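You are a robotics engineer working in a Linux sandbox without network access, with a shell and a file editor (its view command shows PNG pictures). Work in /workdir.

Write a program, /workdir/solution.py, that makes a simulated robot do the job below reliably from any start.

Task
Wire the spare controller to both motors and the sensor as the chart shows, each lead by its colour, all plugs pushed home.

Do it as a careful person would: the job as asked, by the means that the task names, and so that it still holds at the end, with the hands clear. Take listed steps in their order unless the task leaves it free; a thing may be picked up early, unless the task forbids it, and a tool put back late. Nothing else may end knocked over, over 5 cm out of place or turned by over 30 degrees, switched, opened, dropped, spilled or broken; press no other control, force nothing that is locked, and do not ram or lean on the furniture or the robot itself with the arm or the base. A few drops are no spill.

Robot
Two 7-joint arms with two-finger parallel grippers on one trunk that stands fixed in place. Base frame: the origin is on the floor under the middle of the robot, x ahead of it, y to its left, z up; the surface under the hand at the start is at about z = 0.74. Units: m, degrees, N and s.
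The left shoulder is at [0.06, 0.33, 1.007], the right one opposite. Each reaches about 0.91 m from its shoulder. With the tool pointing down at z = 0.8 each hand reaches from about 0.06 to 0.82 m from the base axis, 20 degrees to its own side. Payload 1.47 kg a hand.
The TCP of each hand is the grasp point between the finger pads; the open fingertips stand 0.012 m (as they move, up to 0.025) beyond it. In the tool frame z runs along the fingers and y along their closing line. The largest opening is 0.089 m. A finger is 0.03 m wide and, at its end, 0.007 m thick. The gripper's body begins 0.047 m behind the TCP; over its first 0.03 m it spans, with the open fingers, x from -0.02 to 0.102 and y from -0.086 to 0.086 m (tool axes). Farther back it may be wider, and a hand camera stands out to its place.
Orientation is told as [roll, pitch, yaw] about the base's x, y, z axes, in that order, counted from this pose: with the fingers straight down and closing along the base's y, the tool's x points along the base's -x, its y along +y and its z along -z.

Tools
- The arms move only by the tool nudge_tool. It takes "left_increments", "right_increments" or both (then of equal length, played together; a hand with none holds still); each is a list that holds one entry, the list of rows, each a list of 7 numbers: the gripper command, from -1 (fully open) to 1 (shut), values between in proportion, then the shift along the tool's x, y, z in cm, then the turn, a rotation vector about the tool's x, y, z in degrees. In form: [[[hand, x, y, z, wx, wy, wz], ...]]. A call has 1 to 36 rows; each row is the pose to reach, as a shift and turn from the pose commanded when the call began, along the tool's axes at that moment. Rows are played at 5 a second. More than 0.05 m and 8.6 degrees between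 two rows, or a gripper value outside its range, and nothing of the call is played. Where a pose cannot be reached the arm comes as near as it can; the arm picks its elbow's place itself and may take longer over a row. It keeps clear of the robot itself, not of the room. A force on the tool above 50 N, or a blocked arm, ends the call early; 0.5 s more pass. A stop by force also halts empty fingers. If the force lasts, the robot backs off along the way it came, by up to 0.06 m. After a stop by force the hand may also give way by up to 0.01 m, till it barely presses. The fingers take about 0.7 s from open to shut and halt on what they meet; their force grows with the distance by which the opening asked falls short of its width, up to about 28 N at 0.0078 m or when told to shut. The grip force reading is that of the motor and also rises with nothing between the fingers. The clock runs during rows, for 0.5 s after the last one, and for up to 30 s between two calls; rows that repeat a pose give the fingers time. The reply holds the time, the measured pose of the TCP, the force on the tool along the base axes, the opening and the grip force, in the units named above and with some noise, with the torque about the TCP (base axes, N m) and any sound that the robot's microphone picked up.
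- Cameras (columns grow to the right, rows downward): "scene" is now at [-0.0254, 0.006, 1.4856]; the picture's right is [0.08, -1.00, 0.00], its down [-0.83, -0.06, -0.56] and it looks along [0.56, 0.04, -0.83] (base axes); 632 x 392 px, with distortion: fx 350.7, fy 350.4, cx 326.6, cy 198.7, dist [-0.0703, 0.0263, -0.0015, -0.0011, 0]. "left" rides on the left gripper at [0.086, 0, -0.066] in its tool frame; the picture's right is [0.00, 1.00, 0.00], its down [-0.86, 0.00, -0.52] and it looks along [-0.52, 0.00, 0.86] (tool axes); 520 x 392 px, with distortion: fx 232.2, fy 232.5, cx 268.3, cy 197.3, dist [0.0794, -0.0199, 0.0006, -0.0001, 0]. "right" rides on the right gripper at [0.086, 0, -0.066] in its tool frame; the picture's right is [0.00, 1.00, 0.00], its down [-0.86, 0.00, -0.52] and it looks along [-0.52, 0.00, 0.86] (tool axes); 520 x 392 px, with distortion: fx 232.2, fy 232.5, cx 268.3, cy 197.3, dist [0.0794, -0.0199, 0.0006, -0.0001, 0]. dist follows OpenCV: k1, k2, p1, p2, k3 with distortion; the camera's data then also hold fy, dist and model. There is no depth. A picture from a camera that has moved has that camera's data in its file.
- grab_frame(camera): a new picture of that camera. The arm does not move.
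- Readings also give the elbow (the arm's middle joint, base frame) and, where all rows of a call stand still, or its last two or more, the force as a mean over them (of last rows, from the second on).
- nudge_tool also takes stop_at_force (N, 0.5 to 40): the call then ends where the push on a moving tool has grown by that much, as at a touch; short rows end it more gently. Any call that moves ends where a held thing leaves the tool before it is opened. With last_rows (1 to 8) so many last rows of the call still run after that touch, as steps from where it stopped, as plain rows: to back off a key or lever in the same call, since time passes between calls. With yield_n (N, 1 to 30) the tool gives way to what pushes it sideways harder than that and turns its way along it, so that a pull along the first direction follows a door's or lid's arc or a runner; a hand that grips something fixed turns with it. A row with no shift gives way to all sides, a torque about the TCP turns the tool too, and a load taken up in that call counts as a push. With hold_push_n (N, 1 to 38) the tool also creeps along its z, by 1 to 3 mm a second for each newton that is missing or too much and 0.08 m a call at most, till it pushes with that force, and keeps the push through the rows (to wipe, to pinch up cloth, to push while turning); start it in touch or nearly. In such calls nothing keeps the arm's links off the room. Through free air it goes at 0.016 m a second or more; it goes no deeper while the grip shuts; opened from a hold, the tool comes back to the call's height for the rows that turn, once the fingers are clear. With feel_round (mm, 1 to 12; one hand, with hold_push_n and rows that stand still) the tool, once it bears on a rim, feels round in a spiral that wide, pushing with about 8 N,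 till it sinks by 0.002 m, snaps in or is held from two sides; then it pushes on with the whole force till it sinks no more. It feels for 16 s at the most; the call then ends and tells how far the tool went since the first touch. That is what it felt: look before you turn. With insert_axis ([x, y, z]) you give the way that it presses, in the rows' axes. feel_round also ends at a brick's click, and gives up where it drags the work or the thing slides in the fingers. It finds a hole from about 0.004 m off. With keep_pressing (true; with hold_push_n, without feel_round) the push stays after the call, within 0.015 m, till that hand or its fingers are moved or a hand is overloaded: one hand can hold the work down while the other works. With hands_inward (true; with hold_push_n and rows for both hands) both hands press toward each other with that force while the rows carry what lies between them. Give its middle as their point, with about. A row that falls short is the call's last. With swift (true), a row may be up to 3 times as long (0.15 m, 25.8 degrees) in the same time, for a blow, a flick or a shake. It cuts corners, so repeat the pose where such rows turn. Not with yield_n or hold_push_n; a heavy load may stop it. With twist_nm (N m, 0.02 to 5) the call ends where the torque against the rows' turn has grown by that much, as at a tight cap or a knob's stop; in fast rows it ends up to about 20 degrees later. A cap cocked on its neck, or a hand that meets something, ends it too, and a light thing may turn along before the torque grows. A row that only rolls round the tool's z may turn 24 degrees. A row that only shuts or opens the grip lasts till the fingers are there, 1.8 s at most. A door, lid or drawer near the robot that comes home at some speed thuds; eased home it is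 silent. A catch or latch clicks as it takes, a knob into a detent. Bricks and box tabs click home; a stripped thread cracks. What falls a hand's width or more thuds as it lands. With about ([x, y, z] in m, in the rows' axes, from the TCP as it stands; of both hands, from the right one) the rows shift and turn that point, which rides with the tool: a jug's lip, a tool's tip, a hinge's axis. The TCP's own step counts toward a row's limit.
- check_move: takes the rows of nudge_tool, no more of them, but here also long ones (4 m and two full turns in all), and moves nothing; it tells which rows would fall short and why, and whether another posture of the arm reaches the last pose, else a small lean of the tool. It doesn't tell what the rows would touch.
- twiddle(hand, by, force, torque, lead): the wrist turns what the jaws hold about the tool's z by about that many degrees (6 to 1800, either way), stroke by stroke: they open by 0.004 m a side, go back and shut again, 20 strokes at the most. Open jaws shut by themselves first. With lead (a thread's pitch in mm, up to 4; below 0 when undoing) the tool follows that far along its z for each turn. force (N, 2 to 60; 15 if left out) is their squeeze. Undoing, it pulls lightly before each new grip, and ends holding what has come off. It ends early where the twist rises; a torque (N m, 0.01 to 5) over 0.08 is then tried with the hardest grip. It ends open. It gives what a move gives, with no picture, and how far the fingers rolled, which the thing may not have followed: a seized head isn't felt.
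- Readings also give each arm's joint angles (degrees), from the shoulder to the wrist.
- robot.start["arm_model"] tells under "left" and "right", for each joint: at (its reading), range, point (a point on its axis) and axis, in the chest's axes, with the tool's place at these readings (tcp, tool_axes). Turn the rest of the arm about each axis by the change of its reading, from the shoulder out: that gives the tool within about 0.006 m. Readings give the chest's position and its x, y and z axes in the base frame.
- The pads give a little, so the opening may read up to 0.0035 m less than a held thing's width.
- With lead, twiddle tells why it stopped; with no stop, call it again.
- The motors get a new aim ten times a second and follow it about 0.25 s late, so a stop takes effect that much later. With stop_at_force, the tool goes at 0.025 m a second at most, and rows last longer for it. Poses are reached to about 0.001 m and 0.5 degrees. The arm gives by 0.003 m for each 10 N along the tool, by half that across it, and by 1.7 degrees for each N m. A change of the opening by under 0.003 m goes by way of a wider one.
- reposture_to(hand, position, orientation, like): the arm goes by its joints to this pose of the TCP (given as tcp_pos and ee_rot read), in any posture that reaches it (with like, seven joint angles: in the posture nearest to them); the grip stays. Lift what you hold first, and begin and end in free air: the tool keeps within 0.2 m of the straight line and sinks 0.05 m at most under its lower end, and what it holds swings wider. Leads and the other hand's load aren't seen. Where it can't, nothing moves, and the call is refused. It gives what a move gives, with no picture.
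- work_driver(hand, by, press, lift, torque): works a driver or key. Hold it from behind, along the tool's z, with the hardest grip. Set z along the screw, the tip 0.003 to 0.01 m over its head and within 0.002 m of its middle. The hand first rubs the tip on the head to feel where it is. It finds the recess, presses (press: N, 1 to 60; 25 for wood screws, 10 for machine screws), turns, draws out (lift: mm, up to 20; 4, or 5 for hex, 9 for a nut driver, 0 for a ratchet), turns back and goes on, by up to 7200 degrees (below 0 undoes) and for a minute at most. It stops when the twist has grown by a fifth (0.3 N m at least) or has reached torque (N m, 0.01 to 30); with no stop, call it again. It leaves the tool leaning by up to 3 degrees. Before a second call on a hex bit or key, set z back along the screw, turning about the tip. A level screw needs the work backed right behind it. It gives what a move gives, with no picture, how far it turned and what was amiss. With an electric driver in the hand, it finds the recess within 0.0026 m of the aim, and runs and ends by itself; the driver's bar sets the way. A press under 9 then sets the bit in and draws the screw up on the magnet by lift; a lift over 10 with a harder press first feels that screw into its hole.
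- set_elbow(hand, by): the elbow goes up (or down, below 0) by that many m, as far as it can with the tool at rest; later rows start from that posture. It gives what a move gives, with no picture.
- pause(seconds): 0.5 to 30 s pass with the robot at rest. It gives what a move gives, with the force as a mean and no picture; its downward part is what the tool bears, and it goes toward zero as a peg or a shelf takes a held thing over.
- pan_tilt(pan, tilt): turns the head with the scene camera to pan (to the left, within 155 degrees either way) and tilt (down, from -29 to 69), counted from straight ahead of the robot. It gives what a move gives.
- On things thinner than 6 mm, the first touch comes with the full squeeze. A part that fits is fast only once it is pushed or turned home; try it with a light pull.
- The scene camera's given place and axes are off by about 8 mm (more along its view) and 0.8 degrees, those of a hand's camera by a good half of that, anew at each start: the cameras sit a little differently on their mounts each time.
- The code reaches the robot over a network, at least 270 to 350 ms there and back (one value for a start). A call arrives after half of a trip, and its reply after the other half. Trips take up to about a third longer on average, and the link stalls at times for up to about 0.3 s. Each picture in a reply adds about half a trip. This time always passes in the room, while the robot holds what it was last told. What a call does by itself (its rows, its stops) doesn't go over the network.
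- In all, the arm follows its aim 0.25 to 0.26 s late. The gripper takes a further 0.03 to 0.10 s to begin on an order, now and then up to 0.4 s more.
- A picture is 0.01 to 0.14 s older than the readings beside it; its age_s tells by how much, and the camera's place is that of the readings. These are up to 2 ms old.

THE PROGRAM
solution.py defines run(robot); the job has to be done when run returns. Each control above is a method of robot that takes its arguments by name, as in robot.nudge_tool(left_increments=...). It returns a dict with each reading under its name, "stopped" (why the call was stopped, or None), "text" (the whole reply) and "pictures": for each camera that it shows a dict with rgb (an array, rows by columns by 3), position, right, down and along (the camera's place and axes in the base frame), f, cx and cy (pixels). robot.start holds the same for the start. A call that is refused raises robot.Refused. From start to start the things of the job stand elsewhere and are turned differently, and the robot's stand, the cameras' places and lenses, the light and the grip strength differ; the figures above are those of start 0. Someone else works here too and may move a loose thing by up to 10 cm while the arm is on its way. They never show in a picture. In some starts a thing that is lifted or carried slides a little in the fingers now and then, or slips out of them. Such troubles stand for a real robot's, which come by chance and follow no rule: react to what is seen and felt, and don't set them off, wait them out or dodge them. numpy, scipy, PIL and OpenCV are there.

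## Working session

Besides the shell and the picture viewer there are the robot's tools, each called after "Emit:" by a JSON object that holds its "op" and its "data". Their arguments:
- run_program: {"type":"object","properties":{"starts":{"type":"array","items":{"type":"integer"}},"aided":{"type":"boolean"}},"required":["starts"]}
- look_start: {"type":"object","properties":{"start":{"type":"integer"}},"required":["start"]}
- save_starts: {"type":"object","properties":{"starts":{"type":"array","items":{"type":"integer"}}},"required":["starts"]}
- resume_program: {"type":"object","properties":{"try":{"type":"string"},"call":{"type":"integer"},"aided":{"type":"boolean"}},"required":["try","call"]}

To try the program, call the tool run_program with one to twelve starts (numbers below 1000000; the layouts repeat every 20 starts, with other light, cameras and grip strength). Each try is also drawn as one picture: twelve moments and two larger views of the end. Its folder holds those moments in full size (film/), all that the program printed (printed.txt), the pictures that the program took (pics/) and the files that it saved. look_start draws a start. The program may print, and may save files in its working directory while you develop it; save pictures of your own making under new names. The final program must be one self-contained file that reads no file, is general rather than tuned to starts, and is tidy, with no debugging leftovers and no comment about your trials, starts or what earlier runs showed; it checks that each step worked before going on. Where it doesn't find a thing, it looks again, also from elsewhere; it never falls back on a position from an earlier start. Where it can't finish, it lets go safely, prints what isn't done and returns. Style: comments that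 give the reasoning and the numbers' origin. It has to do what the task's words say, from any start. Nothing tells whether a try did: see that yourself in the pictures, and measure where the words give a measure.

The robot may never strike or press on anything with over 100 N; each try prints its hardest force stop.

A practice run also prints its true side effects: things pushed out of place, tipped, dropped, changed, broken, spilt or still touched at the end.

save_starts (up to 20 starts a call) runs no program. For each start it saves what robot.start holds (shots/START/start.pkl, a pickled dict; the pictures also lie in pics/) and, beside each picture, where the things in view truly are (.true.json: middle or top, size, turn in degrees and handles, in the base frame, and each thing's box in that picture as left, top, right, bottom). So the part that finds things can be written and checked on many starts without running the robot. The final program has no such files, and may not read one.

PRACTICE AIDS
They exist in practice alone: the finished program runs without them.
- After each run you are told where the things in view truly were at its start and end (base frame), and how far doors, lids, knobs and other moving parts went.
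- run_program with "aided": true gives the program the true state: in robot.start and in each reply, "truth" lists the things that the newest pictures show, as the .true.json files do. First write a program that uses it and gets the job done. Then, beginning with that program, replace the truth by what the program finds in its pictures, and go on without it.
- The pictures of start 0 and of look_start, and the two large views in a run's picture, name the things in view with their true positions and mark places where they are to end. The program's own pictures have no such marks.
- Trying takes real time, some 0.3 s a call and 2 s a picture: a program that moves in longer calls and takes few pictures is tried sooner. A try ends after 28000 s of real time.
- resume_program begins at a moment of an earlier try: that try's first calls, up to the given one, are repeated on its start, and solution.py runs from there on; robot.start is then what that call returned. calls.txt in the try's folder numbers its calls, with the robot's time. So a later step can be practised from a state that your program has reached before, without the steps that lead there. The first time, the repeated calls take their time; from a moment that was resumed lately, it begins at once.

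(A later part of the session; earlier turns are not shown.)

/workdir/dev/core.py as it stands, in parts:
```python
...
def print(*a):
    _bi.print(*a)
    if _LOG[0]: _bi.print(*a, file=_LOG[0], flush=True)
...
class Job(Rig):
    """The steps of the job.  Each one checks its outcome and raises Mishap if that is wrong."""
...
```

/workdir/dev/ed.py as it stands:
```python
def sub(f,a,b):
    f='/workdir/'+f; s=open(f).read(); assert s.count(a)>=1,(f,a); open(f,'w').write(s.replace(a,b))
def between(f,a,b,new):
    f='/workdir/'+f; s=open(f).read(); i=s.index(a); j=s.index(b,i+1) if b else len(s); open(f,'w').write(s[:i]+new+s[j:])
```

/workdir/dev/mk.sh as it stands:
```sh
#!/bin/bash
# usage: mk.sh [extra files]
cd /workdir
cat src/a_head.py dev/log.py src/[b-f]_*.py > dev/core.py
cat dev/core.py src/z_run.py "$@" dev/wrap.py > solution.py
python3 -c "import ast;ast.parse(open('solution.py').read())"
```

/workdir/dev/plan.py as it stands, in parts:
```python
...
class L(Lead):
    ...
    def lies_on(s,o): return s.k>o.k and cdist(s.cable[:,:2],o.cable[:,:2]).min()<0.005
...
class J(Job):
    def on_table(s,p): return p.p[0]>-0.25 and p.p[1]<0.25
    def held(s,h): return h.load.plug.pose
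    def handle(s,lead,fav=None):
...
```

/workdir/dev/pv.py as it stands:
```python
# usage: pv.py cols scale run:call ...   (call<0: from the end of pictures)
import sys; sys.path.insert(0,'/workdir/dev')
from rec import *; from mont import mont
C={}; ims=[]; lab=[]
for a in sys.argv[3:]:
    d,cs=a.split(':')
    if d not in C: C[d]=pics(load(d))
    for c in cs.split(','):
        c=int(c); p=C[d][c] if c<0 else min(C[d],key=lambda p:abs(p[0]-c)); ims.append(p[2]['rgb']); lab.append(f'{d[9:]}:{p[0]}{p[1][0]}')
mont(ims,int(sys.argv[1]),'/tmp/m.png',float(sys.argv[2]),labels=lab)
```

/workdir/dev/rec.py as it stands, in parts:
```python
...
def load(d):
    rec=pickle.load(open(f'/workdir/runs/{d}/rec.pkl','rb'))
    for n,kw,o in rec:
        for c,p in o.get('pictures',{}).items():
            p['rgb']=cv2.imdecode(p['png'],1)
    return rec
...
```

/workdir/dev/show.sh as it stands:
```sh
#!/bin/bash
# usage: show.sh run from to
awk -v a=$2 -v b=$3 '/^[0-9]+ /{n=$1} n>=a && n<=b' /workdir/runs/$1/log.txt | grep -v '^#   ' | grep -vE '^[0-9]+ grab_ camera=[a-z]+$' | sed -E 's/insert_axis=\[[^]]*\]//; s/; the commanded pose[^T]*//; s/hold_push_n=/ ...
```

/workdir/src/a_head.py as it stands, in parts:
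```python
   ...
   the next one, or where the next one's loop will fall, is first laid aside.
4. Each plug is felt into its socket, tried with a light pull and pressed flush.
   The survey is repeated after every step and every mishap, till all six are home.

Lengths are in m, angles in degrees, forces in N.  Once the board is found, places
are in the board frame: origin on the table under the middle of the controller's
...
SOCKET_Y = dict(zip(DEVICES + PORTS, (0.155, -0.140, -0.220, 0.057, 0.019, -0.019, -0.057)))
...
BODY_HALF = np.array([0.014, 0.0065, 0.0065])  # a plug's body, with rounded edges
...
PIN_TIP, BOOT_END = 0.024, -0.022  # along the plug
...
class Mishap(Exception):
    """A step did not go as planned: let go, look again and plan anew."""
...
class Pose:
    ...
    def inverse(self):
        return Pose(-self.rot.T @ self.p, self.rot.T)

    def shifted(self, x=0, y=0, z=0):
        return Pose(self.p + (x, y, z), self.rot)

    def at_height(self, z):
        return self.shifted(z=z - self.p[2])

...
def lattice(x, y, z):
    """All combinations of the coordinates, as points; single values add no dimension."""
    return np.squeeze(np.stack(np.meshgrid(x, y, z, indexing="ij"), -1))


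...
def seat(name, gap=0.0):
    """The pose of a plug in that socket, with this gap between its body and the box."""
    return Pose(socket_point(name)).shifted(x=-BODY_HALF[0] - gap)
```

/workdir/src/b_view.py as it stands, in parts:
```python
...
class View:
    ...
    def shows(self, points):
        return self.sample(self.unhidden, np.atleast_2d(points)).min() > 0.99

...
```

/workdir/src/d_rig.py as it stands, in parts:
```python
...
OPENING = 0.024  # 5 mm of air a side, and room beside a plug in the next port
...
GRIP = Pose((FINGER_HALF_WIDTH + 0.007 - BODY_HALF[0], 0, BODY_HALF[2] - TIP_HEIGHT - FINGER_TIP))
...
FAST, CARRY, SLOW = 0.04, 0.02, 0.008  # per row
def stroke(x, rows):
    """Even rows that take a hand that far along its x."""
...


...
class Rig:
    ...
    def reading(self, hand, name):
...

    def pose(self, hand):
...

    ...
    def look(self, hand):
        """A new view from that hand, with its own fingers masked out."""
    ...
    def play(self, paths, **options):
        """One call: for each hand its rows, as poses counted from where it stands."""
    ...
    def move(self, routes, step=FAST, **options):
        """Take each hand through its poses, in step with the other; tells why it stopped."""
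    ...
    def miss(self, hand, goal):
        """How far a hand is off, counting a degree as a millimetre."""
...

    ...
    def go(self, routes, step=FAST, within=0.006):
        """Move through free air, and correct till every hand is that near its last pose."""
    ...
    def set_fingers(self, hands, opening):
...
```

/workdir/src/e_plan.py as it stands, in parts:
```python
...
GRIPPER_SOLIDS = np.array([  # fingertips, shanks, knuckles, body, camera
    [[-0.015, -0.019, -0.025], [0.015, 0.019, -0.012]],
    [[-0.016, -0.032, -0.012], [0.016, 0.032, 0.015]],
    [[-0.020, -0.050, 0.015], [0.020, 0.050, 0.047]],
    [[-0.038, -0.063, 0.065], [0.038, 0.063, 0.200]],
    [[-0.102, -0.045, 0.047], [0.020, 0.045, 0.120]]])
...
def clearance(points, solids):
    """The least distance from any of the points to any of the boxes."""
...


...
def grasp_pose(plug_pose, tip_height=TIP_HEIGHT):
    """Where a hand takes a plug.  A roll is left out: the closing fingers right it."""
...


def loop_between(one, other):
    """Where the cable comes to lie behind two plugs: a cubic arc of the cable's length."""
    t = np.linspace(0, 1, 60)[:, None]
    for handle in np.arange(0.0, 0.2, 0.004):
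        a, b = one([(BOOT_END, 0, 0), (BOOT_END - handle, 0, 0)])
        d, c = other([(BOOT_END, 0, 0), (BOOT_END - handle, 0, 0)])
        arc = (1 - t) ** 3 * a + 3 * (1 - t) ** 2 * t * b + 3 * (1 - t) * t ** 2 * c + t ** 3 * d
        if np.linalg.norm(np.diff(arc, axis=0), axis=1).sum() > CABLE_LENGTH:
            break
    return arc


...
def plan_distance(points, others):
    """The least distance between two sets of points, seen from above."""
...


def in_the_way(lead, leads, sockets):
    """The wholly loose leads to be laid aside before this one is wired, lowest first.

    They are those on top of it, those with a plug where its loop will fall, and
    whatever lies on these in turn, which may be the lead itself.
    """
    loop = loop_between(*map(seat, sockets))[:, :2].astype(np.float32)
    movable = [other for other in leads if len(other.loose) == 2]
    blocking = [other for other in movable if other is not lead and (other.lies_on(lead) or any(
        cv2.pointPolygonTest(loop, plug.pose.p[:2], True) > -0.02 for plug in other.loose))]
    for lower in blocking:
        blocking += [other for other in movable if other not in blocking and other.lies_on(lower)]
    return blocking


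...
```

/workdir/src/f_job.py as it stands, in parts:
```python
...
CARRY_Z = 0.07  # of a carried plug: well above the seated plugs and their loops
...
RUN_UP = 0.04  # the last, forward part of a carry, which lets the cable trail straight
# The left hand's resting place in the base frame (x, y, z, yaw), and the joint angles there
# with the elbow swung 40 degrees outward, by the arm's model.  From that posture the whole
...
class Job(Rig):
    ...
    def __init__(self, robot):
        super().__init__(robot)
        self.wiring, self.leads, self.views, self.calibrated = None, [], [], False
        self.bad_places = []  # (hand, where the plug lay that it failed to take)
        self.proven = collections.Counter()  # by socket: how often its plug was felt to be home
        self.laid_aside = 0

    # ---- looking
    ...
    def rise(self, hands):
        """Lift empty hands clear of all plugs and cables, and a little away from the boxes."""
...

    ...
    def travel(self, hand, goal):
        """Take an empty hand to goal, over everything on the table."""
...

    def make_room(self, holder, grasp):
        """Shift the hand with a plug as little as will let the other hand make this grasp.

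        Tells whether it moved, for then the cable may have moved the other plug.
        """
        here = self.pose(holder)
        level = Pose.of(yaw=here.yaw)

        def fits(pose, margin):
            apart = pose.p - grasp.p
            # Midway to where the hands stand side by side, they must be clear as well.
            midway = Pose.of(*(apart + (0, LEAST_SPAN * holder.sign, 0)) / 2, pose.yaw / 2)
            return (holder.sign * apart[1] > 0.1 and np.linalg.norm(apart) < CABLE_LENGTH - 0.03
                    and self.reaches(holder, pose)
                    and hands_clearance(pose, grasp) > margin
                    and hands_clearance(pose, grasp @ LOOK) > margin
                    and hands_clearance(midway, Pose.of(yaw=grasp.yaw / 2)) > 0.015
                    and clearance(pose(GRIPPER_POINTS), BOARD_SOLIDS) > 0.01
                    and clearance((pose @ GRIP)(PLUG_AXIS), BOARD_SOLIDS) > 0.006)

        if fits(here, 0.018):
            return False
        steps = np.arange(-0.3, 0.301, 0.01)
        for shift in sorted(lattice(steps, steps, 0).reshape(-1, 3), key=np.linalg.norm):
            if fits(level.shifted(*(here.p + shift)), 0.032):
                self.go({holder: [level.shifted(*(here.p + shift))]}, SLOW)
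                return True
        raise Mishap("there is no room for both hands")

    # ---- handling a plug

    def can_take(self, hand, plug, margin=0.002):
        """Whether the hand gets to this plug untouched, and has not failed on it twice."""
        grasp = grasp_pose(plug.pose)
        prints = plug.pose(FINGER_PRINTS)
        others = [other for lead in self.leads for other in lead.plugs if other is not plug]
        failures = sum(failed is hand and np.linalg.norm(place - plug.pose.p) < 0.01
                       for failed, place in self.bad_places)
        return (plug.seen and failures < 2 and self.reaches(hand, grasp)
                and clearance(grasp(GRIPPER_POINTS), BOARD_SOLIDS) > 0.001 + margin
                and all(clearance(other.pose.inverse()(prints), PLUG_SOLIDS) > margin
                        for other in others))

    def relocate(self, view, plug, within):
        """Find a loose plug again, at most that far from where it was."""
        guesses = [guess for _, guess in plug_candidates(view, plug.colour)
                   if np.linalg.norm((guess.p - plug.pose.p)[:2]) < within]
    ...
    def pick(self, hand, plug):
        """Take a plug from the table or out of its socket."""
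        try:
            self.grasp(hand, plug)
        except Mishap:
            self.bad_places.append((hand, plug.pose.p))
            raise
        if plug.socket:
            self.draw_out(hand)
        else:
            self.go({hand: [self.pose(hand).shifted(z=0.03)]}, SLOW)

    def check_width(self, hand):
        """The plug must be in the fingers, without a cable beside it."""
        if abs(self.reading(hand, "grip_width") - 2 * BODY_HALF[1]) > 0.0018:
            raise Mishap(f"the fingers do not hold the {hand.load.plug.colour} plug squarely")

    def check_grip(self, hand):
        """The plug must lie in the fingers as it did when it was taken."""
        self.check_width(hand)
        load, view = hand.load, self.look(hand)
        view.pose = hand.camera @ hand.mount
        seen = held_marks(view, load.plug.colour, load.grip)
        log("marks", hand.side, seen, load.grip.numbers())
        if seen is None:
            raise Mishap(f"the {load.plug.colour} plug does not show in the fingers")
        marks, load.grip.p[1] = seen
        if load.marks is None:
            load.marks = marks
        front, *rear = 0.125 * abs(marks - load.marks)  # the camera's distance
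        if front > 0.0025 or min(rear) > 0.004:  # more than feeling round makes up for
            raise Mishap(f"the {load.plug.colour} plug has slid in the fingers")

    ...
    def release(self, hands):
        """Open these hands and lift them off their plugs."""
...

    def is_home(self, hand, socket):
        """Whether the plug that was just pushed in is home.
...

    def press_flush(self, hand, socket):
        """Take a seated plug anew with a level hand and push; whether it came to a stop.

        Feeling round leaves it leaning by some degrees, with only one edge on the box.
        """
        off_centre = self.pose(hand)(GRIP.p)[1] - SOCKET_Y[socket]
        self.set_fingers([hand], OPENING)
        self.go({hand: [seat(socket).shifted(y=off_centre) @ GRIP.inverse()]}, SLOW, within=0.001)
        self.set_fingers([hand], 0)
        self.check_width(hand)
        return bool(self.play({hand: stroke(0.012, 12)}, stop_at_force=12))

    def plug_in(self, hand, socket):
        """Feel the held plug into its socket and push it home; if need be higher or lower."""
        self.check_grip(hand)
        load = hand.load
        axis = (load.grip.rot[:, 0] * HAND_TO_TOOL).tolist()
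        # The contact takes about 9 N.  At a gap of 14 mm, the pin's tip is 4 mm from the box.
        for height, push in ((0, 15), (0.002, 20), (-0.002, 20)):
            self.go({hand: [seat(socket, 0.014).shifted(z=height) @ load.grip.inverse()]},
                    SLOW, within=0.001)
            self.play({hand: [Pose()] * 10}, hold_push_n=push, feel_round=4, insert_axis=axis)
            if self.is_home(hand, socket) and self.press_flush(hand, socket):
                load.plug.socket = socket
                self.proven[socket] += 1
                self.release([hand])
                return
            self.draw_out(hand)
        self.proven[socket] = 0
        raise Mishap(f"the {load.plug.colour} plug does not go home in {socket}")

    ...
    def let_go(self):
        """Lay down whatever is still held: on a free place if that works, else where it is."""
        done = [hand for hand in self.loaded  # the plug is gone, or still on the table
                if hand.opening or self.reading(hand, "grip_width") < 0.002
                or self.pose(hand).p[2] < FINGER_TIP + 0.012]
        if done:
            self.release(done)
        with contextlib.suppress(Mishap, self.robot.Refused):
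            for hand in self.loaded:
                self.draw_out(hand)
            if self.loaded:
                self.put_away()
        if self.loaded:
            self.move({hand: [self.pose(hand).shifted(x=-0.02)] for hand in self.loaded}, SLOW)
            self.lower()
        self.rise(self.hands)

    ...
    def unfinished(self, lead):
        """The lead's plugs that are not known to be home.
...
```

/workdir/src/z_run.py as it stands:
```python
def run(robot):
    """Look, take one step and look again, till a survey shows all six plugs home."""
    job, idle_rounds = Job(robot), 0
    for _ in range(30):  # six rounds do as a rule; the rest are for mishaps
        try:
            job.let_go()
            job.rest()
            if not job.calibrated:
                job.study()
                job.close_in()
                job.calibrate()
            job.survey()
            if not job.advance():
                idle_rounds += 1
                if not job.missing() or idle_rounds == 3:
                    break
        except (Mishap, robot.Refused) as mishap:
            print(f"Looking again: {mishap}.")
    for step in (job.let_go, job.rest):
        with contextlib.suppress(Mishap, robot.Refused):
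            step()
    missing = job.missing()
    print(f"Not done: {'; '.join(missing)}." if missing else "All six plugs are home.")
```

View /tmp/m.png

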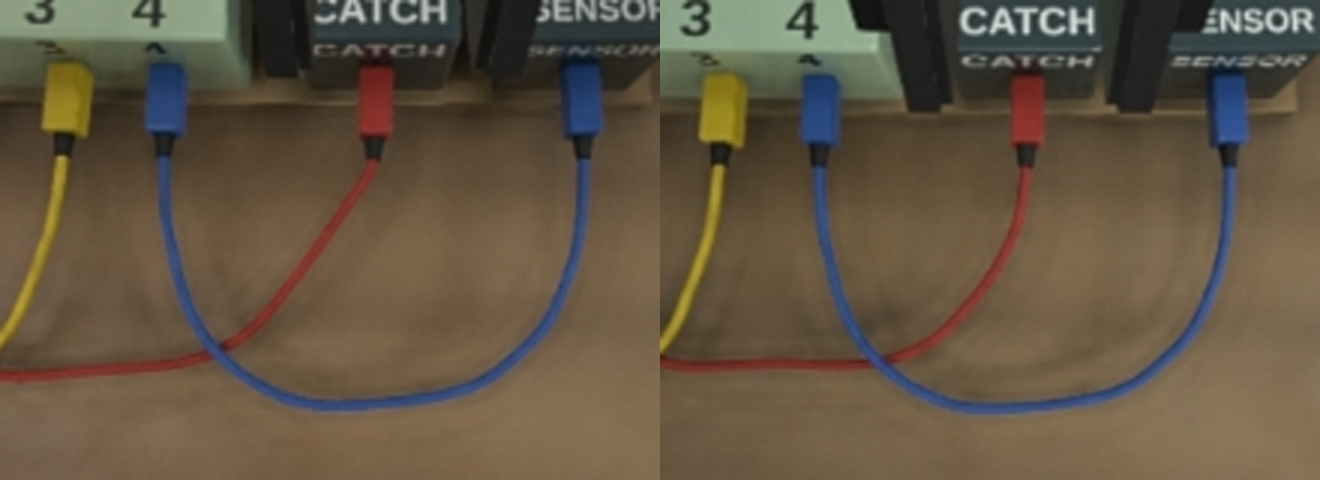

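```bash
cd /workdir && ls runs/021_start117/pics | grep png | tr '\n' ' ' | cut -c1-900; bash dev/mk.sh
```

```text
000_left.png 000_right.png 000_scene.png 005_scene.png 007_left.png 009_right.png 011_left.png 012_right.png 015_left.png 016_right.png 018_left.png 019_right.png 022_left.png 023_right.png 025_left.png 026_right.png 029_left.png 030_right.png 034_right.png 036_right.png 040_right.png 046_left.png 048_left.png 052_left.png 063_left.png 064_right.png 068_right.png 071_right.png 074_right.png 080_left.png 082_left.png 086_left.png 090_right.png 094_right.png 104_left.png 108_left.png 123_left.png 124_right.png 128_left.png 131_left.png 135_left.png 139_right.png 141_right.png 145_right.png 148_left.png 152_left.png 162_right.png 165_right.png 179_left.png 180_right.png 183_left.png 186_left.png 189_left.png 192_right.png 194_right.png 198_right.png 201_left.png 204_left.png 214_right.png 217_right.png 232_left.png 233_right.png 
```

Emit:
{"op": "run_program", "data": {"starts": [117], "aided": true}}

```text
start 117: the program ran to its end; ended at 368 s after 195 calls; force stops 0; side effects: none; picture: runs/022_start117/film.png
truly, at the start (base frame, m): yellow lead middle [0.309, -0.197, 0.743]; yellow plug middle [0.397, -0.139, 0.746], turned -92.0 degrees; yellow plug middle [0.394, -0.259, 0.746], turned -91.0 degrees; red lead middle [0.281, 0.228, 0.743]; red plug middle [0.385, 0.242, 0.746], turned -117.0 degrees; red plug middle [0.33, 0.135, 0.746], turned -117.0 degrees; blue lead middle [0.297, -0.031, 0.743]; blue plug middle [0.345, 0.062, 0.746], turned -62.0 degrees; blue plug middle [0.401, -0.044, 0.746], turned -62.0 degrees; wiring chart middle [0.74, 0.021, 0.873], turned -74.0 degrees; blue thumb nut middle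 [0.467, 0.435, 0.747], turned -90.0 degrees; counterweight disc middle [0.552, 0.431, 0.744], turned -90.0 degrees
truly, at the end (base frame, m): yellow lead middle [0.368, 0.098, 0.77]; yellow plug middle [0.448, 0.185, 0.778], turned -90.0 degrees; yellow plug middle [0.448, 0.011, 0.778], turned -90.0 degrees; red lead middle [0.371, -0.006, 0.768]; red plug middle [0.448, 0.087, 0.778], turned -90.0 degrees; red plug middle [0.446, -0.109, 0.778], turned -94.0 degrees; blue lead middle [0.367, -0.108, 0.77]; blue plug middle [0.448, -0.027, 0.778], turned -90.0 degrees; blue plug middle [0.448, -0.19, 0.779], turned -90.0 degrees; ballast block middle [0.462, 0.5, 0.755], turned -93.0 degrees; blue thumb nut middle [0.467, 0.435, 0.747], turned -90.0 degrees; ballast block middle [0.462, 0.565, 0.755], turned -86.0 degrees; counterweight disc middle [0.552, 0.431, 0.744], turned -90.0 degrees; counterweight disc middle [0.552, 0.503, 0.744], turned -90.0 degrees; contest ball middle [0.647, 0.475, 0.77], turned 90.0 degrees; counterweight disc middle [0.552, 0.575, 0.744], turned -90.0 degrees
All six plugs are home.
real time 382
```

```bash
cd /workdir && cat > dev/trace.py <<'E'
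# when seated plugs change place: trace.py run...
import pickle,sys,glob,re,numpy as np
for d in sys.argv[1:]:
  for f in sorted(glob.glob(f'/workdir/runs/{d}*/rec.pkl')):
    rec=pickle.load(open(f,'rb')); last={}; out={}
    face=[t['centre'][0] for n,kw,o in rec for t in o.get('truth',[]) if 'plug' in t['name'] and 0.776<t['centre'][2]<0.781]
    if not face: continue
    X=max(set(face),key=face.count)
    for i,(n,kw,o) in enumerate(rec):
        for t in o.get('truth',[]):
            c=t['centre']
            if 'plug' in t['name'] and c[0]>X-0.006 and 0.775<c[2]<0.783:
                k=next((k for k in last if k[0]==t['name'][0] and abs(k[1]-c[1])<0.01),(t['name'][0],c[1])); v=round((X-c[0])*1000)
                if last.get(k)!=v: out.setdefault(k,[]).append(f"{i}:{v}({t['yaw']+90:.0f},{t['tilt']})")
                last[k]=v
    print(f[14:-8],{k:' '.join(v) for k,v in out.items() if any(':0(' in a and ':0(' not in b for a,b in zip(v,v[1:])) or ':0(' not in v[-1]})
E
python3 dev/trace.py 022 019 018 015 010; bash dev/show.sh 022_start117 55 93 260 | grep -v "^#" | sed 's/stopped in row/row/'
```

```text
022_start117 {('r', -0.11): '73:0(0,88) 111:1(-16,89) 119:2(-4,90)'}
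019_start69 {}
019_start71 {('r', 0.087): '164:0(0,83) 168:1(0,86) 171:0(0,86)'}
018_start40 {}
018_start41 {}
018_start43 {('b', -0.027): '100:0(0,88) 281:2(2,90) 323:0(0,88)'}
018_start44 {('b', 0.023): '262:1(0,82)'}
018_start46 {}
018_start49 {}
018_start51 {('r', 0.088): '168:1(-2,83)'}
018_start52 {}
015_start40 {}
015_start41 {}
015_start44 {}
015_start49 {}
015_start51 {}
015_start52 {}
010_start22 {}
010_start23 {('r', 0.087): '132:1(0,89) 135:0(0,89) 149:1(0,95)'}
010_start26 {}
010_start27 {}
010_start28 {}
010_start29 {}
010_start30 {}
010_start31 {}
010_start32 {}
010_start33 {}
010_start34 {('r', 0.087): '131:0(0,88) 149:1(0,95)'}
010_start35 {('y', -0.039): '228:3(-1,93)'}
55 t=103.7 R[0.3224 0.1387 0.7906][0.1 -0.2 -27.1]F[-0.4 0.3 -0.4]w0.0241 
57 sf4 t=107.2 R[0.3231 0.138 0.7657][0.0 -0.1 -27.5]F[0.1 -0.7 -0.1]w0.0241 
58 t=109.0 R[0.3232 0.1381 0.766][0.0 -0.1 -27.5]F[-0.02 -0.01 0.01]w0.0131 T:r[0.33 0.135 0.747]/-28/90
60 t=111.4 R[0.3227 0.1385 0.7961][-0.2 0.2 -27.5]F[0.0 -0.6 0.5]w0.0127 T:r[0.329 0.135 0.777]/-28/90
61 t=113.7 R[0.3132 0.0981 0.7953][0.0 0.1 -27.6]F[-0.4 -0.4 -0.2]w0.0127 T:r[0.385 0.239 0.746]/-14/90 r[0.32 0.095 0.776]/-28/90
62 t=116.6 L[0.3941 0.2376 0.8402][0.2 14.9 -27.4]F[-0.6 -0.1 0.0]w0.0238 T:r[0.385 0.239 0.746]/-13/90
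64 t=119.3 L[0.3784 0.24 0.7908][0.0 0.0 -12.3]F[-0.2 -0.3 -0.9]w0.0238 
66 sf4 t=122.9 L[0.3773 0.241 0.7662][-0.1 0.1 -13.4]F[-0.4 0.2 -0.2]w0.0238 
67 t=124.6 L[0.3772 0.2409 0.7662][-0.1 0.1 -13.3]F[0.05 -0.25 -0.11]w0.0129 
69 t=127.0 L[0.3771 0.2405 0.7962][-0.1 0.1 -13.4]F[-1.0 -0.4 -0.5]w0.0129 T:r[0.385 0.239 0.777]/-13/90
70 t=131.4 L[0.4187 0.0869 0.7975][0.1 -0.2 0.3]F[0.4 0.1 -0.7]w0.0129 R[0.4192 -0.1085 0.7982][0.1 -0.3 0.1]F[-0.4 -0.4 0.3]w0.0132 T:r[0.426 0.087 0.778]/0/90 r[0.427 -0.109 0.779]/0/90
71 grab_ camera=right T:r[0.427 -0.108 0.779]/0/90
72 t=133.3 R[0.4272 -0.1081 0.7978][0.1 -0.3 0.1]F[-0.2 -0.3 -0.2]w0.0132 T:r[0.435 -0.108 0.779]/0/90
73 hp15 fr4 t=137.0 R[0.4415 -0.1092 0.798][-2.2 1.9 0.2]F[-7.25 -1.69 1.34]w0.0132 the right : [0.0072, 0.0005, 0.0008]|heard: snap|row 10 (right hand): SANKT:r[0.448 -0.11 0.779]/0/88
75 yield_n=1 t=139.4 R[0.4415 -0.1092 0.798][-2.2 2.0 0.2]F[-0.67 -0.03 0.17]w0.0132 
76 sf3 t=141.4 R[0.4415 -0.1092 0.798][-2.2 1.9 0.2]F[0.4 -0.1 -0.1]w0.0132 row 6 (right hand): FORCE
77 t=143.1 R[0.4415 -0.1092 0.798][-2.2 1.9 0.2]F[0.12 -0.02 0.07]w0.0242 
78 t=144.3 R[0.4407 -0.1109 0.7979][-0.1 0.1 0.1]F[-0.3 0.8 0.3]w0.0242 
79 t=146.0 R[0.4404 -0.1101 0.7979][0.0 0.1 0.2]F[-0.68 1.25 -0.12]w0.0133 T:r[0.448 -0.11 0.778]/0/89
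80 sf12 t=148.2 R[0.4405 -0.1101 0.7978][0.0 0.1 0.2]F[-2.1 0.9 1.7]w0.0133 row 7 (right hand): FORCE
81 t=149.9 R[0.4405 -0.1101 0.7978][0.0 0.1 0.1]F[0.07 0.28 -0.01]w0.0242 
82 t=151.5 R[0.435 -0.1098 0.8501][0.0 0.1 0.2]F[-0.1 0.7 0.3]w0.0242 
84 t=153.4 L[0.4258 0.0874 0.7975][0.1 0.3 0.3]F[0.0 1.1 -1.3]w0.0129 T:r[0.433 0.087 0.778]/0/90
85 hp15 fr4 t=157.2 L[0.4409 0.0868 0.7987][0.5 1.8 0.1]F[-6.56 0.35 1.51]w0.0129 the left : [0.0072, -0.0001, 0.0006]|heard: snap|row 10 (left hand): SANKT:r[0.448 0.087 0.779]/0/88
87 yield_n=1 t=159.7 L[0.4409 0.0869 0.7987][0.6 1.8 0.1]F[-0.43 -0.52 -0.57]w0.0129 
88 sf3 t=162.0 L[0.4409 0.0869 0.7987][0.6 1.7 0.1]F[-0.4 0.1 0.8]w0.0129 row 8 (left hand): FORCE
89 t=163.7 L[0.4409 0.0868 0.7987][0.6 1.7 0.1]F[-0.1 -0.15 0.1]w0.024 
90 t=165.0 L[0.4402 0.0876 0.7976][-0.1 0.0 0.1]F[0.5 -0.2 0.2]w0.024 
91 t=166.6 L[0.4401 0.0874 0.7975][-0.2 0.0 0.1]F[-0.17 -0.22 -0.2]w0.0131 
92 sf12 t=169.0 L[0.4402 0.0872 0.7977][0.0 0.4 0.0]F[-0.1 0.5 -0.3]w0.0131 row 7 (left hand): FORCE
93 t=170.6 L[0.4402 0.0872 0.7977][0.1 0.4 0.0]F[0.0 0.01 -0.07]w0.024 
```

```bash
cd /workdir && bash dev/show.sh 022_start117 99 121 260 | grep -v "^#" | sed 's/stopped in row/row/'; grep -E "seat CATCH" runs/022_start117/log.txt | cut -c1-100; bash dev/show.sh 018_start43 278 282 260 | grep -v "^#"; python3 dev/pv.py 3 0.7 022_start117:106,109,113
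```

```text
101 t=192.4 R[0.3825 -0.411 0.9393][-0.1 0.1 -19.5]F[0.4 -0.9 -0.7]w0.0242 
102 t=195.0 L[0.4113 -0.1392 0.8393][0.1 14.8 -1.3]F[0.2 0.4 -0.8]w0.024 
104 t=197.5 L[0.3891 -0.1401 0.7909][0.0 -0.1 -1.3]F[0.3 -0.4 -0.8]w0.024 
106 sf4 t=201.3 L[0.3904 -0.1405 0.7664][0.0 0.0 -1.3]F[0.5 0.8 -0.4]w0.024 
107 t=203.2 L[0.3904 -0.1405 0.7666][0.0 -0.1 -1.3]F[-0.09 -0.05 0.09]w0.0129 T:y[0.397 -0.141 0.747]/-1/90
109 t=205.6 L[0.3895 -0.1399 0.7966][0.0 0.0 -1.3]F[-0.4 -0.1 0.2]w0.0129 T:y[0.397 -0.14 0.777]/-1/90
110 t=207.8 L[0.3976 -0.103 0.7969][-0.4 0.2 -1.8]F[-2.1 -7.4 -1.2]w0.0129 T:y[0.404 -0.103 0.777]/-2/90 y[0.395 -0.257 0.746]/-13/90 r[0.448 -0.105 0.778]/-15/89
111 t=210.1 R[0.4065 -0.2565 0.844][-0.1 14.6 -1.2]F[-0.4 0.1 -0.1]w0.0242 T:y[0.405 -0.103 0.777]/-2/90 r[0.447 -0.105 0.778]/-16/89
113 t=212.6 R[0.3887 -0.2561 0.7905][0.1 0.3 -13.7]F[-0.4 0.0 -0.1]w0.0242 T:y[0.405 -0.103 0.776]/-2/90 y[0.395 -0.257 0.746]/-14/90 r[0.448 0.087 0.778]/0/88 r[0.447 -0.104 0.778]/-16/89
115 sf4 t=216.2 R[0.3878 -0.257 0.7666][0.3 -0.1 -14.2]F[-0.6 -0.6 0.9]w0.0242 T:r[0.448 0.087 0.778]/0/89
116 t=217.9 R[0.3876 -0.2568 0.7666][0.1 -0.2 -14.2]F[-0.18 -0.14 0.21]w0.0128 T:y[0.405 -0.103 0.777]/-2/90 y[0.394 -0.258 0.747]/-14/90
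118 t=220.3 R[0.3878 -0.2564 0.797][0.0 -0.2 -14.2]F[0.3 -0.1 -0.3]w0.0128 T:y[0.405 -0.102 0.776]/-2/90 y[0.395 -0.258 0.777]/-14/90 r[0.447 -0.104 0.778]/-17/89
119 t=225.6 L[0.419 0.1879 0.7998][0.2 0.0 0.4]F[0.6 -0.4 -0.4]w0.0127 R[0.4183 0.0135 0.7975][0.1 -0.3 0.2]F[-1.4 0.0 -1.4]w0.0128 T:y[0.426 0.188 0.78]/0/90 y[0.425 0.014 0.777]/0/92 r[0.446 -0.108 0.778]/-4/90
120 grab_ camera=left T:y[0.425 0.188 0.78]/0/90 y[0.425 0.013 0.777]/0/92
121 t=227.6 L[0.4267 0.1848 0.7973][0.2 -0.5 0.4]F[0.5 0.1 -0.6]w0.0127 T:y[0.434 0.185 0.777]/0/90 y[0.425 0.014 0.777]/0/92
#   seat CATCH [-0.0162 -0.1399  0.0379 -0.305   0.2519 -1.6304] 0
#   seat CATCH [-0.0161 -0.14    0.0379 -0.2386  0.286  -1.4677] 0
#   seat CATCH [-0.0128 -0.1403  0.0383  0.1488 -0.5029 -0.0245] 0.9097
#   seat CATCH [-0.0156 -0.1393  0.0378 -2.1534 -1.2796 -0.1707] 0.9181
#   seat CATCH [-0.0156 -0.1394  0.0379 -2.1954 -1.0837 -0.3355] 0.913
278 t=526.3 L[0.3696 0.1468 0.7654][0.0 -0.1 21.4]F[0.01 0.18 0.11]w0.0134 T:y[0.375 0.149 0.747]/21/90
280 t=528.7 L[0.3694 0.1469 0.7948][0.0 -0.1 21.4]F[0.9 -0.1 0.1]w0.0134 T:y[0.375 0.149 0.776]/21/90
281 t=531.8 L[0.4183 0.1853 0.7972][0.1 -0.1 0.1]F[0.6 -0.1 -0.6]w0.0129 R[0.4201 0.0112 0.7971][0.1 -0.1 0.5]F[0.0 0.0 0.1]w0.0129 T:y[0.424 0.186 0.779]/0/90 y[0.427 0.011 0.778]/0/86 b[0.446 -0.027 0.778]/2/90
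282 grab_ camera=right T:y[0.424 0.186 0.778]/0/90 y[0.426 0.011 0.778]/0/86
```

View /tmp/m.png

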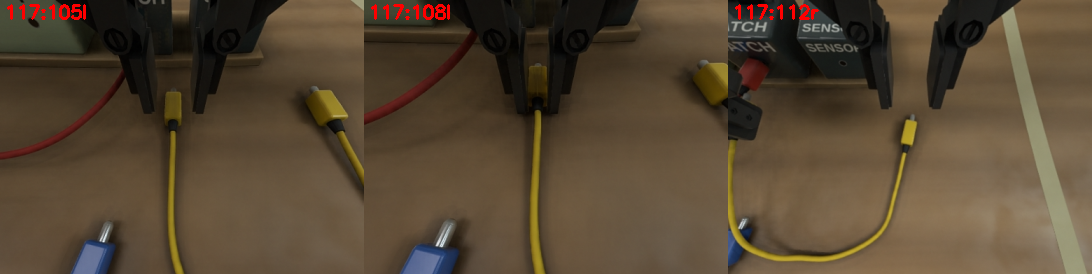

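```bash
cd /workdir && python3 - <<'E'
import sys; sys.path.insert(0,'dev')
from ed import *
A,B,C,D,E_,F,Z=('src/'+n for n in 'a_head.py b_view.py c_leads.py d_rig.py e_plan.py f_job.py z_run.py'.split())
sub(F,'''        steps = np.arange(-0.3, 0.301, 0.01)
        for shift in sorted(lattice(steps, steps, 0).reshape(-1, 3), key=np.linalg.norm):
            if fits(level.shifted(*(here.p + shift)), 0.032):
                self.go({holder: [level.shifted(*(here.p + shift))]}, SLOW)
                return True
''','''        wired = [lead.cable for lead in self.leads if len(lead.loose) < 2]
        steps = np.arange(-0.3, 0.301, 0.01)
        for shift in sorted(lattice(steps, steps, 0).reshape(-1, 3), key=np.linalg.norm):
            goal = level.shifted(*(here.p + shift))
            # A wired cable hangs at the height of the fingers, which would lever its plug out.
            if plan_distance(np.linspace(here.p, goal.p, 20), wired) < 0.045:
                goal = goal.at_height(CARRY_Z - GRIP.p[2])
            if fits(goal, 0.032):
                self.go({holder: [here.at_height(goal.p[2]), goal]}, SLOW)
                return True
''')
sub(E_,'''def loop_between(one, other):
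''','''def hinders(seated, loose):
    """Whether a plug in its socket is in the way of a gripper that takes one from the table."""
    axis = seated(lattice(np.linspace(BOOT_END, BODY_HALF[0], 5), 0, 0))
    return clearance(grasp_pose(loose).inverse()(axis), GRIPPER_SOLIDS) < BODY_HALF[1]


def loop_between(one, other):
''')
between(E_,'''    They are those on top of it, those with a plug''','''    for lower in blocking:''','''    They are those on top of it, those with a plug that it would then shut in, and
    whatever lies on these in turn, which may be the lead itself.
    """
    seats = [seat(socket) for socket in sockets]
    loop = loop_between(*seats)[:, :2].astype(np.float32)

    def shut_in(plug):
        return (cv2.pointPolygonTest(loop, plug.pose.p[:2], True) > -0.02
                or any(hinders(seated, plug.pose) for seated in seats))

    movable = [other for other in leads if len(other.loose) == 2]
    blocking = [other for other in movable if other is not lead
                and (other.lies_on(lead) or any(map(shut_in, other.loose)))]
''')
sub(F,'''                        for other in others))

    def relocate''','''                        for other in others)
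                and not any(hinders(other.pose, plug.pose)
                            for other in others if other.socket and not plug.socket))

    def relocate''')
between(F,'''    def press_flush(self, hand, socket):''','''    def plug_in(self''','''    def press_flush(self, hand, plug):
        """Take a seated plug with a level hand, push it to its stop and let it go.

        Feeling round leaves a plug leaning, with only one edge on the box, and a tug on
        its cable can draw it out by less than a picture shows.
        """
        grasp = seat(plug.socket) @ GRIP.inverse()
        if self.miss(hand, grasp) > 0.01:
            self.travel(hand, grasp.shifted(z=0.02))
            if self.move({hand: [grasp]}, 0.004, stop_at_force=4):
                raise Mishap(f"the fingers do not get down beside the plug in {plug.socket}")
        self.go({hand: [grasp]}, SLOW, within=0.001)
        self.set_fingers([hand], 0)
        squarely = self.holds_squarely(hand)
        at_stop = squarely and self.play({hand: stroke(0.014, 14)}, stop_at_force=PUSH)
        self.set_fingers([hand], OPENING)
        self.rise([hand])
        if not at_stop:
            raise Mishap(f"the plug in {plug.socket} is not felt to be at its stop")
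        self.flush.add(plug.socket)

    def press_all(self):
        """Press each plug that may have been tugged since it went in; False if there is none."""
        plugs = [plug for lead in self.leads for plug in lead.plugs
                 if plug not in self.unfinished(lead) and plug.socket not in self.flush]
        for plug in sorted(plugs, key=lambda plug: SOCKET_Y[plug.socket]):
            try:
                self.press_flush(self.left if self.frame(plug.pose.p)[1] > 0 else self.right, plug)
            except Mishap:
                self.proven[plug.socket] = 0  # it is put in anew
                raise
        return bool(plugs)

''')
sub(F,'''            if self.is_home(hand, socket) and self.press_flush(hand, socket):
                load.plug.socket = socket
                self.proven[socket] += 1
                self.release([hand])
                return
''','''            if self.is_home(hand, socket):
                load.plug.socket, load.plug.pose, hand.load = socket, seat(socket), None
                self.proven[socket] += 1
                self.set_fingers([hand], OPENING)
                self.press_flush(hand, load.plug)
                return
''')
sub(F,'''        # The contact takes about 9 N.  At a gap of 14 mm, the pin's tip is 4 mm from the box.
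        for height, push in ((0, 15), (0.002, 20), (-0.002, 20)):
''','''        for height, push in ((0, PUSH), (0.002, PUSH + 5), (-0.002, PUSH + 5)):
            # At a gap of 14 mm, the pin's tip is 4 mm from the box.
''')
sub(F,'''# The left hand's resting place''','''PUSH = 15  # well over the 9 N with which a contact holds its pin
# The left hand's resting place''')
between(F,'''    def check_width(self, hand):''','''        view.pose = hand.camera''','''    def holds_squarely(self, hand):
        """Whether a plug's body is in the fingers, without a cable beside it."""
        return abs(self.reading(hand, "grip_width") - 2 * BODY_HALF[1]) < 0.0018

    def check_grip(self, hand):
        """The plug alone must be in the fingers, and lie there as it did when it was taken."""
        load = hand.load
        if not self.holds_squarely(hand):
            raise Mishap(f"the fingers do not hold the {load.plug.colour} plug squarely")
        view = self.look(hand)
''')
sub(F,'''                if hand.opening or self.reading(hand, "grip_width") < 0.002
''','''                if self.reading(hand, "grip_width") < 0.002
''')
sub(F,'''        self.laid_aside = 0
''','''        self.flush = set()  # sockets whose plugs were pressed since a lead was last moved
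        self.laid_aside = 0
''')
sub(F,'''        """Take a plug from the table or out of its socket."""
''','''        """Take a plug from the table or out of its socket."""
        self.flush.clear()
''')
sub(F,'''                return True
        return False

    def missing''','''                return True
        return self.press_all()

    def missing''')
sub(A,'''4. Each plug is felt into its socket, tried with a light pull and pressed flush.
   The survey is repeated after every step and every mishap, till all six are home.
''','''4. Each plug is felt into its socket, tried with a light pull and pressed flush.
   The survey is repeated after every step and every mishap, till all six are in.
5. The plugs of the earlier leads, which later ones may have tugged, are pressed again.
''')
sub(Z,'six rounds do as a rule','seven rounds do as a rule')
sub('dev/plan.py','''    def held(s,h)''','''    def press_all(s): return False
    def held(s,h)''')
E
bash dev/final.sh; bash dev/mk.sh; python3 dev/plan.py | sed -E 's/ @[^)]*//g' | paste -sd'|'
```

```text
once: ['Exception', '__call__', '__matmul__', 'classmethod', 'enumerate', 'filter', 'map', 'super', 'tuple']
1478 lines
no doc: ['project', 'scores', 'misses', 'cover', 'tail', 'set_fingers', 'numbers', 'fits', 'cost']
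0 [0.56 0.03] [] b(0.1) R Y B|1 [0.46 0.03] [] B y(0.0) R Y|2 [0.56 0.03] [] b(0.1) R Y B|3 [0.46 0.03] [] y(0.2) B R Y|4 [0.51 0.08] [] b(0.1) R Y B|5 [0.51 0.08] [] b(0.1) R Y B|6 [ 0.51 -0.02] [] y(0.1) B R Y|7 [0.56 0.08] [] b(0.4) R Y B|8 [0.46 0.13] [] b(0.1) R Y B|9 [ 0.46 -0.07] [] b(1.2) R b(0.3) Y B|10 [0.46 0.03] [] b(0.1) R Y B|11 [0.51 0.03] [5] y(0.1) B STUCKr STUCKr Y STUCKr|12 [ 0.46 -0.02] [] b(0.1) y(0.3) R Y B|13 [ 0.56 -0.02] [] y(0.1) b(1.2) R B Y|14 [0.46 0.03] [] y(0.2) B R Y|15 [ 0.51 -0.02] [] b(0.1) R Y B|16 [0.51 0.08] [] b(0.1) R Y B|17 [0.46 0.03] [] b(0.1) R Y B|18 [ 0.51 -0.02] [] b(0.1) R Y B|19 [0.56 0.03] [] b(0.1) R Y B
```

Emit:
{"op": "run_program", "data": {"starts": [117,119,104], "aided": true}}

```text
start 117: the program ran to its end; ended at 453 s after 236 calls; force stops 0; side effects: none; picture: runs/023_start117/film.png
truly, at the start (base frame, m): yellow lead middle [0.309, -0.197, 0.743]; yellow plug middle [0.397, -0.139, 0.746], turned -92.0 degrees; yellow plug middle [0.394, -0.259, 0.746], turned -91.0 degrees; red lead middle [0.281, 0.228, 0.743]; red plug middle [0.385, 0.242, 0.746], turned -117.0 degrees; red plug middle [0.33, 0.135, 0.746], turned -117.0 degrees; blue lead middle [0.297, -0.031, 0.743]; blue plug middle [0.345, 0.062, 0.746], turned -62.0 degrees; blue plug middle [0.401, -0.044, 0.746], turned -62.0 degrees; wiring chart middle [0.74, 0.021, 0.873], turned -74.0 degrees; blue thumb nut middle [0.467, 0.435, 0.747], turned -90.0 degrees; counterweight disc middle [0.552, 0.431, 0.744], turned -90.0 degrees
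truly, at the end (base frame, m): yellow lead middle [0.368, 0.098, 0.769]; yellow plug middle [0.448, 0.185, 0.778], turned -89.0 degrees; yellow plug middle [0.448, 0.011, 0.778], turned -90.0 degrees; red lead middle [0.374, -0.011, 0.768]; red plug middle [0.448, 0.087, 0.778], turned -90.0 degrees; red plug middle [0.448, -0.11, 0.778], turned -90.0 degrees; blue lead middle [0.367, -0.108, 0.77]; blue plug middle [0.448, -0.027, 0.778], turned -90.0 degrees; blue plug middle [0.448, -0.19, 0.779], turned -90.0 degrees; ballast block middle [0.462, 0.5, 0.755], turned -93.0 degrees; blue thumb nut middle [0.467, 0.435, 0.747], turned -90.0 degrees; ballast block middle [0.462, 0.565, 0.755], turned -86.0 degrees; counterweight disc middle [0.552, 0.431, 0.744], turned -90.0 degrees; counterweight disc middle [0.552, 0.503, 0.744], turned -90.0 degrees; contest ball middle [0.647, 0.475, 0.77], turned 90.0 degrees; counterweight disc middle [0.552, 0.575, 0.744], turned -90.0 degrees
All six plugs are home.
real time 350

start 119: the program ran to its end; ended at 476 s after 243 calls; force stops 0; side effects: none; picture: runs/023_start119/film.png
truly, at the start (base frame, m): yellow lead middle [0.414, -0.194, 0.743]; yellow plug middle [0.494, -0.125, 0.746], turned -84.0 degrees; yellow plug middle [0.506, -0.245, 0.746], turned -84.0 degrees; red lead middle [0.347, 0.177, 0.743]; red plug middle [0.451, 0.197, 0.746], turned -114.0 degrees; red plug middle [0.402, 0.087, 0.746], turned -114.0 degrees; blue lead middle [0.406, -0.021, 0.743]; blue plug middle [0.489, 0.044, 0.746], turned -87.0 degrees; blue plug middle [0.496, -0.076, 0.746], turned -87.0 degrees
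truly, at the end (base frame, m): yellow lead middle [0.468, 0.098, 0.768]; yellow plug middle [0.548, 0.185, 0.778], turned -90.0 degrees; yellow plug middle [0.548, 0.011, 0.778], turned -90.0 degrees; red lead middle [0.474, -0.011, 0.767]; red plug middle [0.548, 0.087, 0.778], turned -90.0 degrees; red plug middle [0.548, -0.11, 0.778], turned -90.0 degrees; blue lead middle [0.467, -0.108, 0.769]; blue plug middle [0.548, -0.027, 0.779], turned -90.0 degrees; blue plug middle [0.548, -0.19, 0.779], turned -90.0 degrees; ballast block middle [0.562, 0.5, 0.755], turned -93.0 degrees; blue thumb nut middle [0.567, 0.435, 0.747], turned -90.0 degrees; ballast block middle [0.562, 0.565, 0.755], turned -86.0 degrees; counterweight disc middle [0.652, 0.431, 0.744], turned -90.0 degrees; counterweight disc middle [0.652, 0.503, 0.744], turned -90.0 degrees; counterweight disc middle [0.652, 0.575, 0.744], turned -90.0 degrees; contest ball middle [0.747, 0.475, 0.77], turned 90.0 degrees
All six plugs are home.
real time 362

start 104: the program ran to its end; ended at 550 s after 283 calls; force stops 0; side effects: none; picture: runs/023_start104/film.png
truly, at the start (base frame, m): yellow lead middle [0.334, -0.125, 0.743]; yellow plug middle [0.43, -0.081, 0.746], turned -100.0 degrees; yellow plug middle [0.409, -0.199, 0.746], turned -100.0 degrees; red lead middle [0.361, 0.093, 0.744]; red plug middle [0.417, 0.179, 0.746], turned -70.0 degrees; red plug middle [0.465, 0.074, 0.746], turned -66.0 degrees; blue lead middle [0.374, 0.069, 0.743]; blue plug middle [0.459, 0.131, 0.746], turned -89.0 degrees; blue plug middle [0.462, 0.011, 0.746], turned -88.0 degrees
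truly, at the end (base frame, m): yellow lead middle [0.418, 0.148, 0.77]; yellow plug middle [0.498, 0.235, 0.778], turned -90.0 degrees; yellow plug middle [0.498, 0.061, 0.779], turned -90.0 degrees; red lead middle [0.423, 0.039, 0.769]; red plug middle [0.498, 0.137, 0.779], turned -90.0 degrees; red plug middle [0.498, -0.06, 0.778], turned -90.0 degrees; blue lead middle [0.417, -0.059, 0.769]; blue plug middle [0.498, 0.023, 0.778], turned -90.0 degrees; blue plug middle [0.498, -0.14, 0.778], turned -90.0 degrees; blue thumb nut middle [0.517, 0.485, 0.747], turned -90.0 degrees; ballast block middle [0.512, 0.55, 0.755], turned -93.0 degrees; counterweight disc middle [0.602, 0.481, 0.744], turned -90.0 degrees; ballast block middle [0.512, 0.615, 0.755], turned -86.0 degrees; counterweight disc middle [0.602, 0.553, 0.744], turned -90.0 degrees; contest ball middle [0.697, 0.525, 0.77], turned 90.0 degrees; counterweight disc middle [0.602, 0.625, 0.744], turned -90.0 degrees
All six plugs are home.
real time 438
```

```bash
cd /workdir && python3 - <<'E'
import sys; sys.path.insert(0,'dev')
from ed import *
between('src/e_plan.py','def hinders','def loop_between','''def hinders(seated, loose):
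    """Whether a plug in its socket is in the way of fingers that take one from the table."""
    axis = seated(lattice(np.linspace(BOOT_END, BODY_HALF[0], 5), 0, 0))
    return clearance(grasp_pose(loose).inverse()(axis), GRIPPER_SOLIDS[:2]) < 0.004  # its boot


''')
E
bash dev/mk.sh; python3 dev/plan.py | sed -E 's/ @[^)]*//g' | sed -n 14p; python3 dev/trace.py 023
cat > dev/touch.py <<'E'
import pickle,sys,glob,numpy as np
for d in sys.argv[1:]:
  for f in sorted(glob.glob(f'/workdir/runs/{d}*/rec.pkl')):
    rec=pickle.load(open(f,'rb')); out=[]
    for i,(n,kw,o) in enumerate(rec):
        if 'left_force' not in o or 'hold_push_n' in kw or kw.get('stop_at_force',0)>10: continue
        for h in('left','right'):
            F=np.linalg.norm(o.get(h+'_mean force',o[h+'_force']))
            if F>3: out.append(f"{i}{h[0]}:{F:.0f}N/w{o[h+'_grip_width']*1000:.0f}/z{o[h+'_tcp_pos'][2]:.3f}")
    if out: print(f[14:-8],*out)
E
python3 dev/touch.py 017 019 020 023
```

```text
13 [ 0.56 -0.02] [] B y(0.1) R Y
023_start104 {}
023_start117 {}
023_start119 {}
019_start69 41r:3N/w24/z0.765 75l:3N/w13/z0.767
```

```bash
cd /workdir && cat > dev/tug.py <<'E'

# ---- practice only: draw seated plugs out a little
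_press = Job.press_flush
def _inj_press(self, hand, plug):
    _press(self, hand, plug)
    self.n_press = getattr(self, 'n_press', 0) + 1
    if self.n_press in (2, 4):
        g = seat(plug.socket) @ GRIP.inverse()
        self.go({hand: [g.shifted(z=0.02), g]}, SLOW, within=0.001); self.set_fingers([hand], 0)
        self.play({hand: stroke(-0.0022 - 0.0003 * self.n_press, 6)}); self.set_fingers([hand], OPENING); self.rise([hand])
        print('INJECT tug', plug.socket)
Job.press_flush = _inj_press
E
bash dev/mk.sh dev/inject.py dev/tug.py
```

```text
(no output)
```

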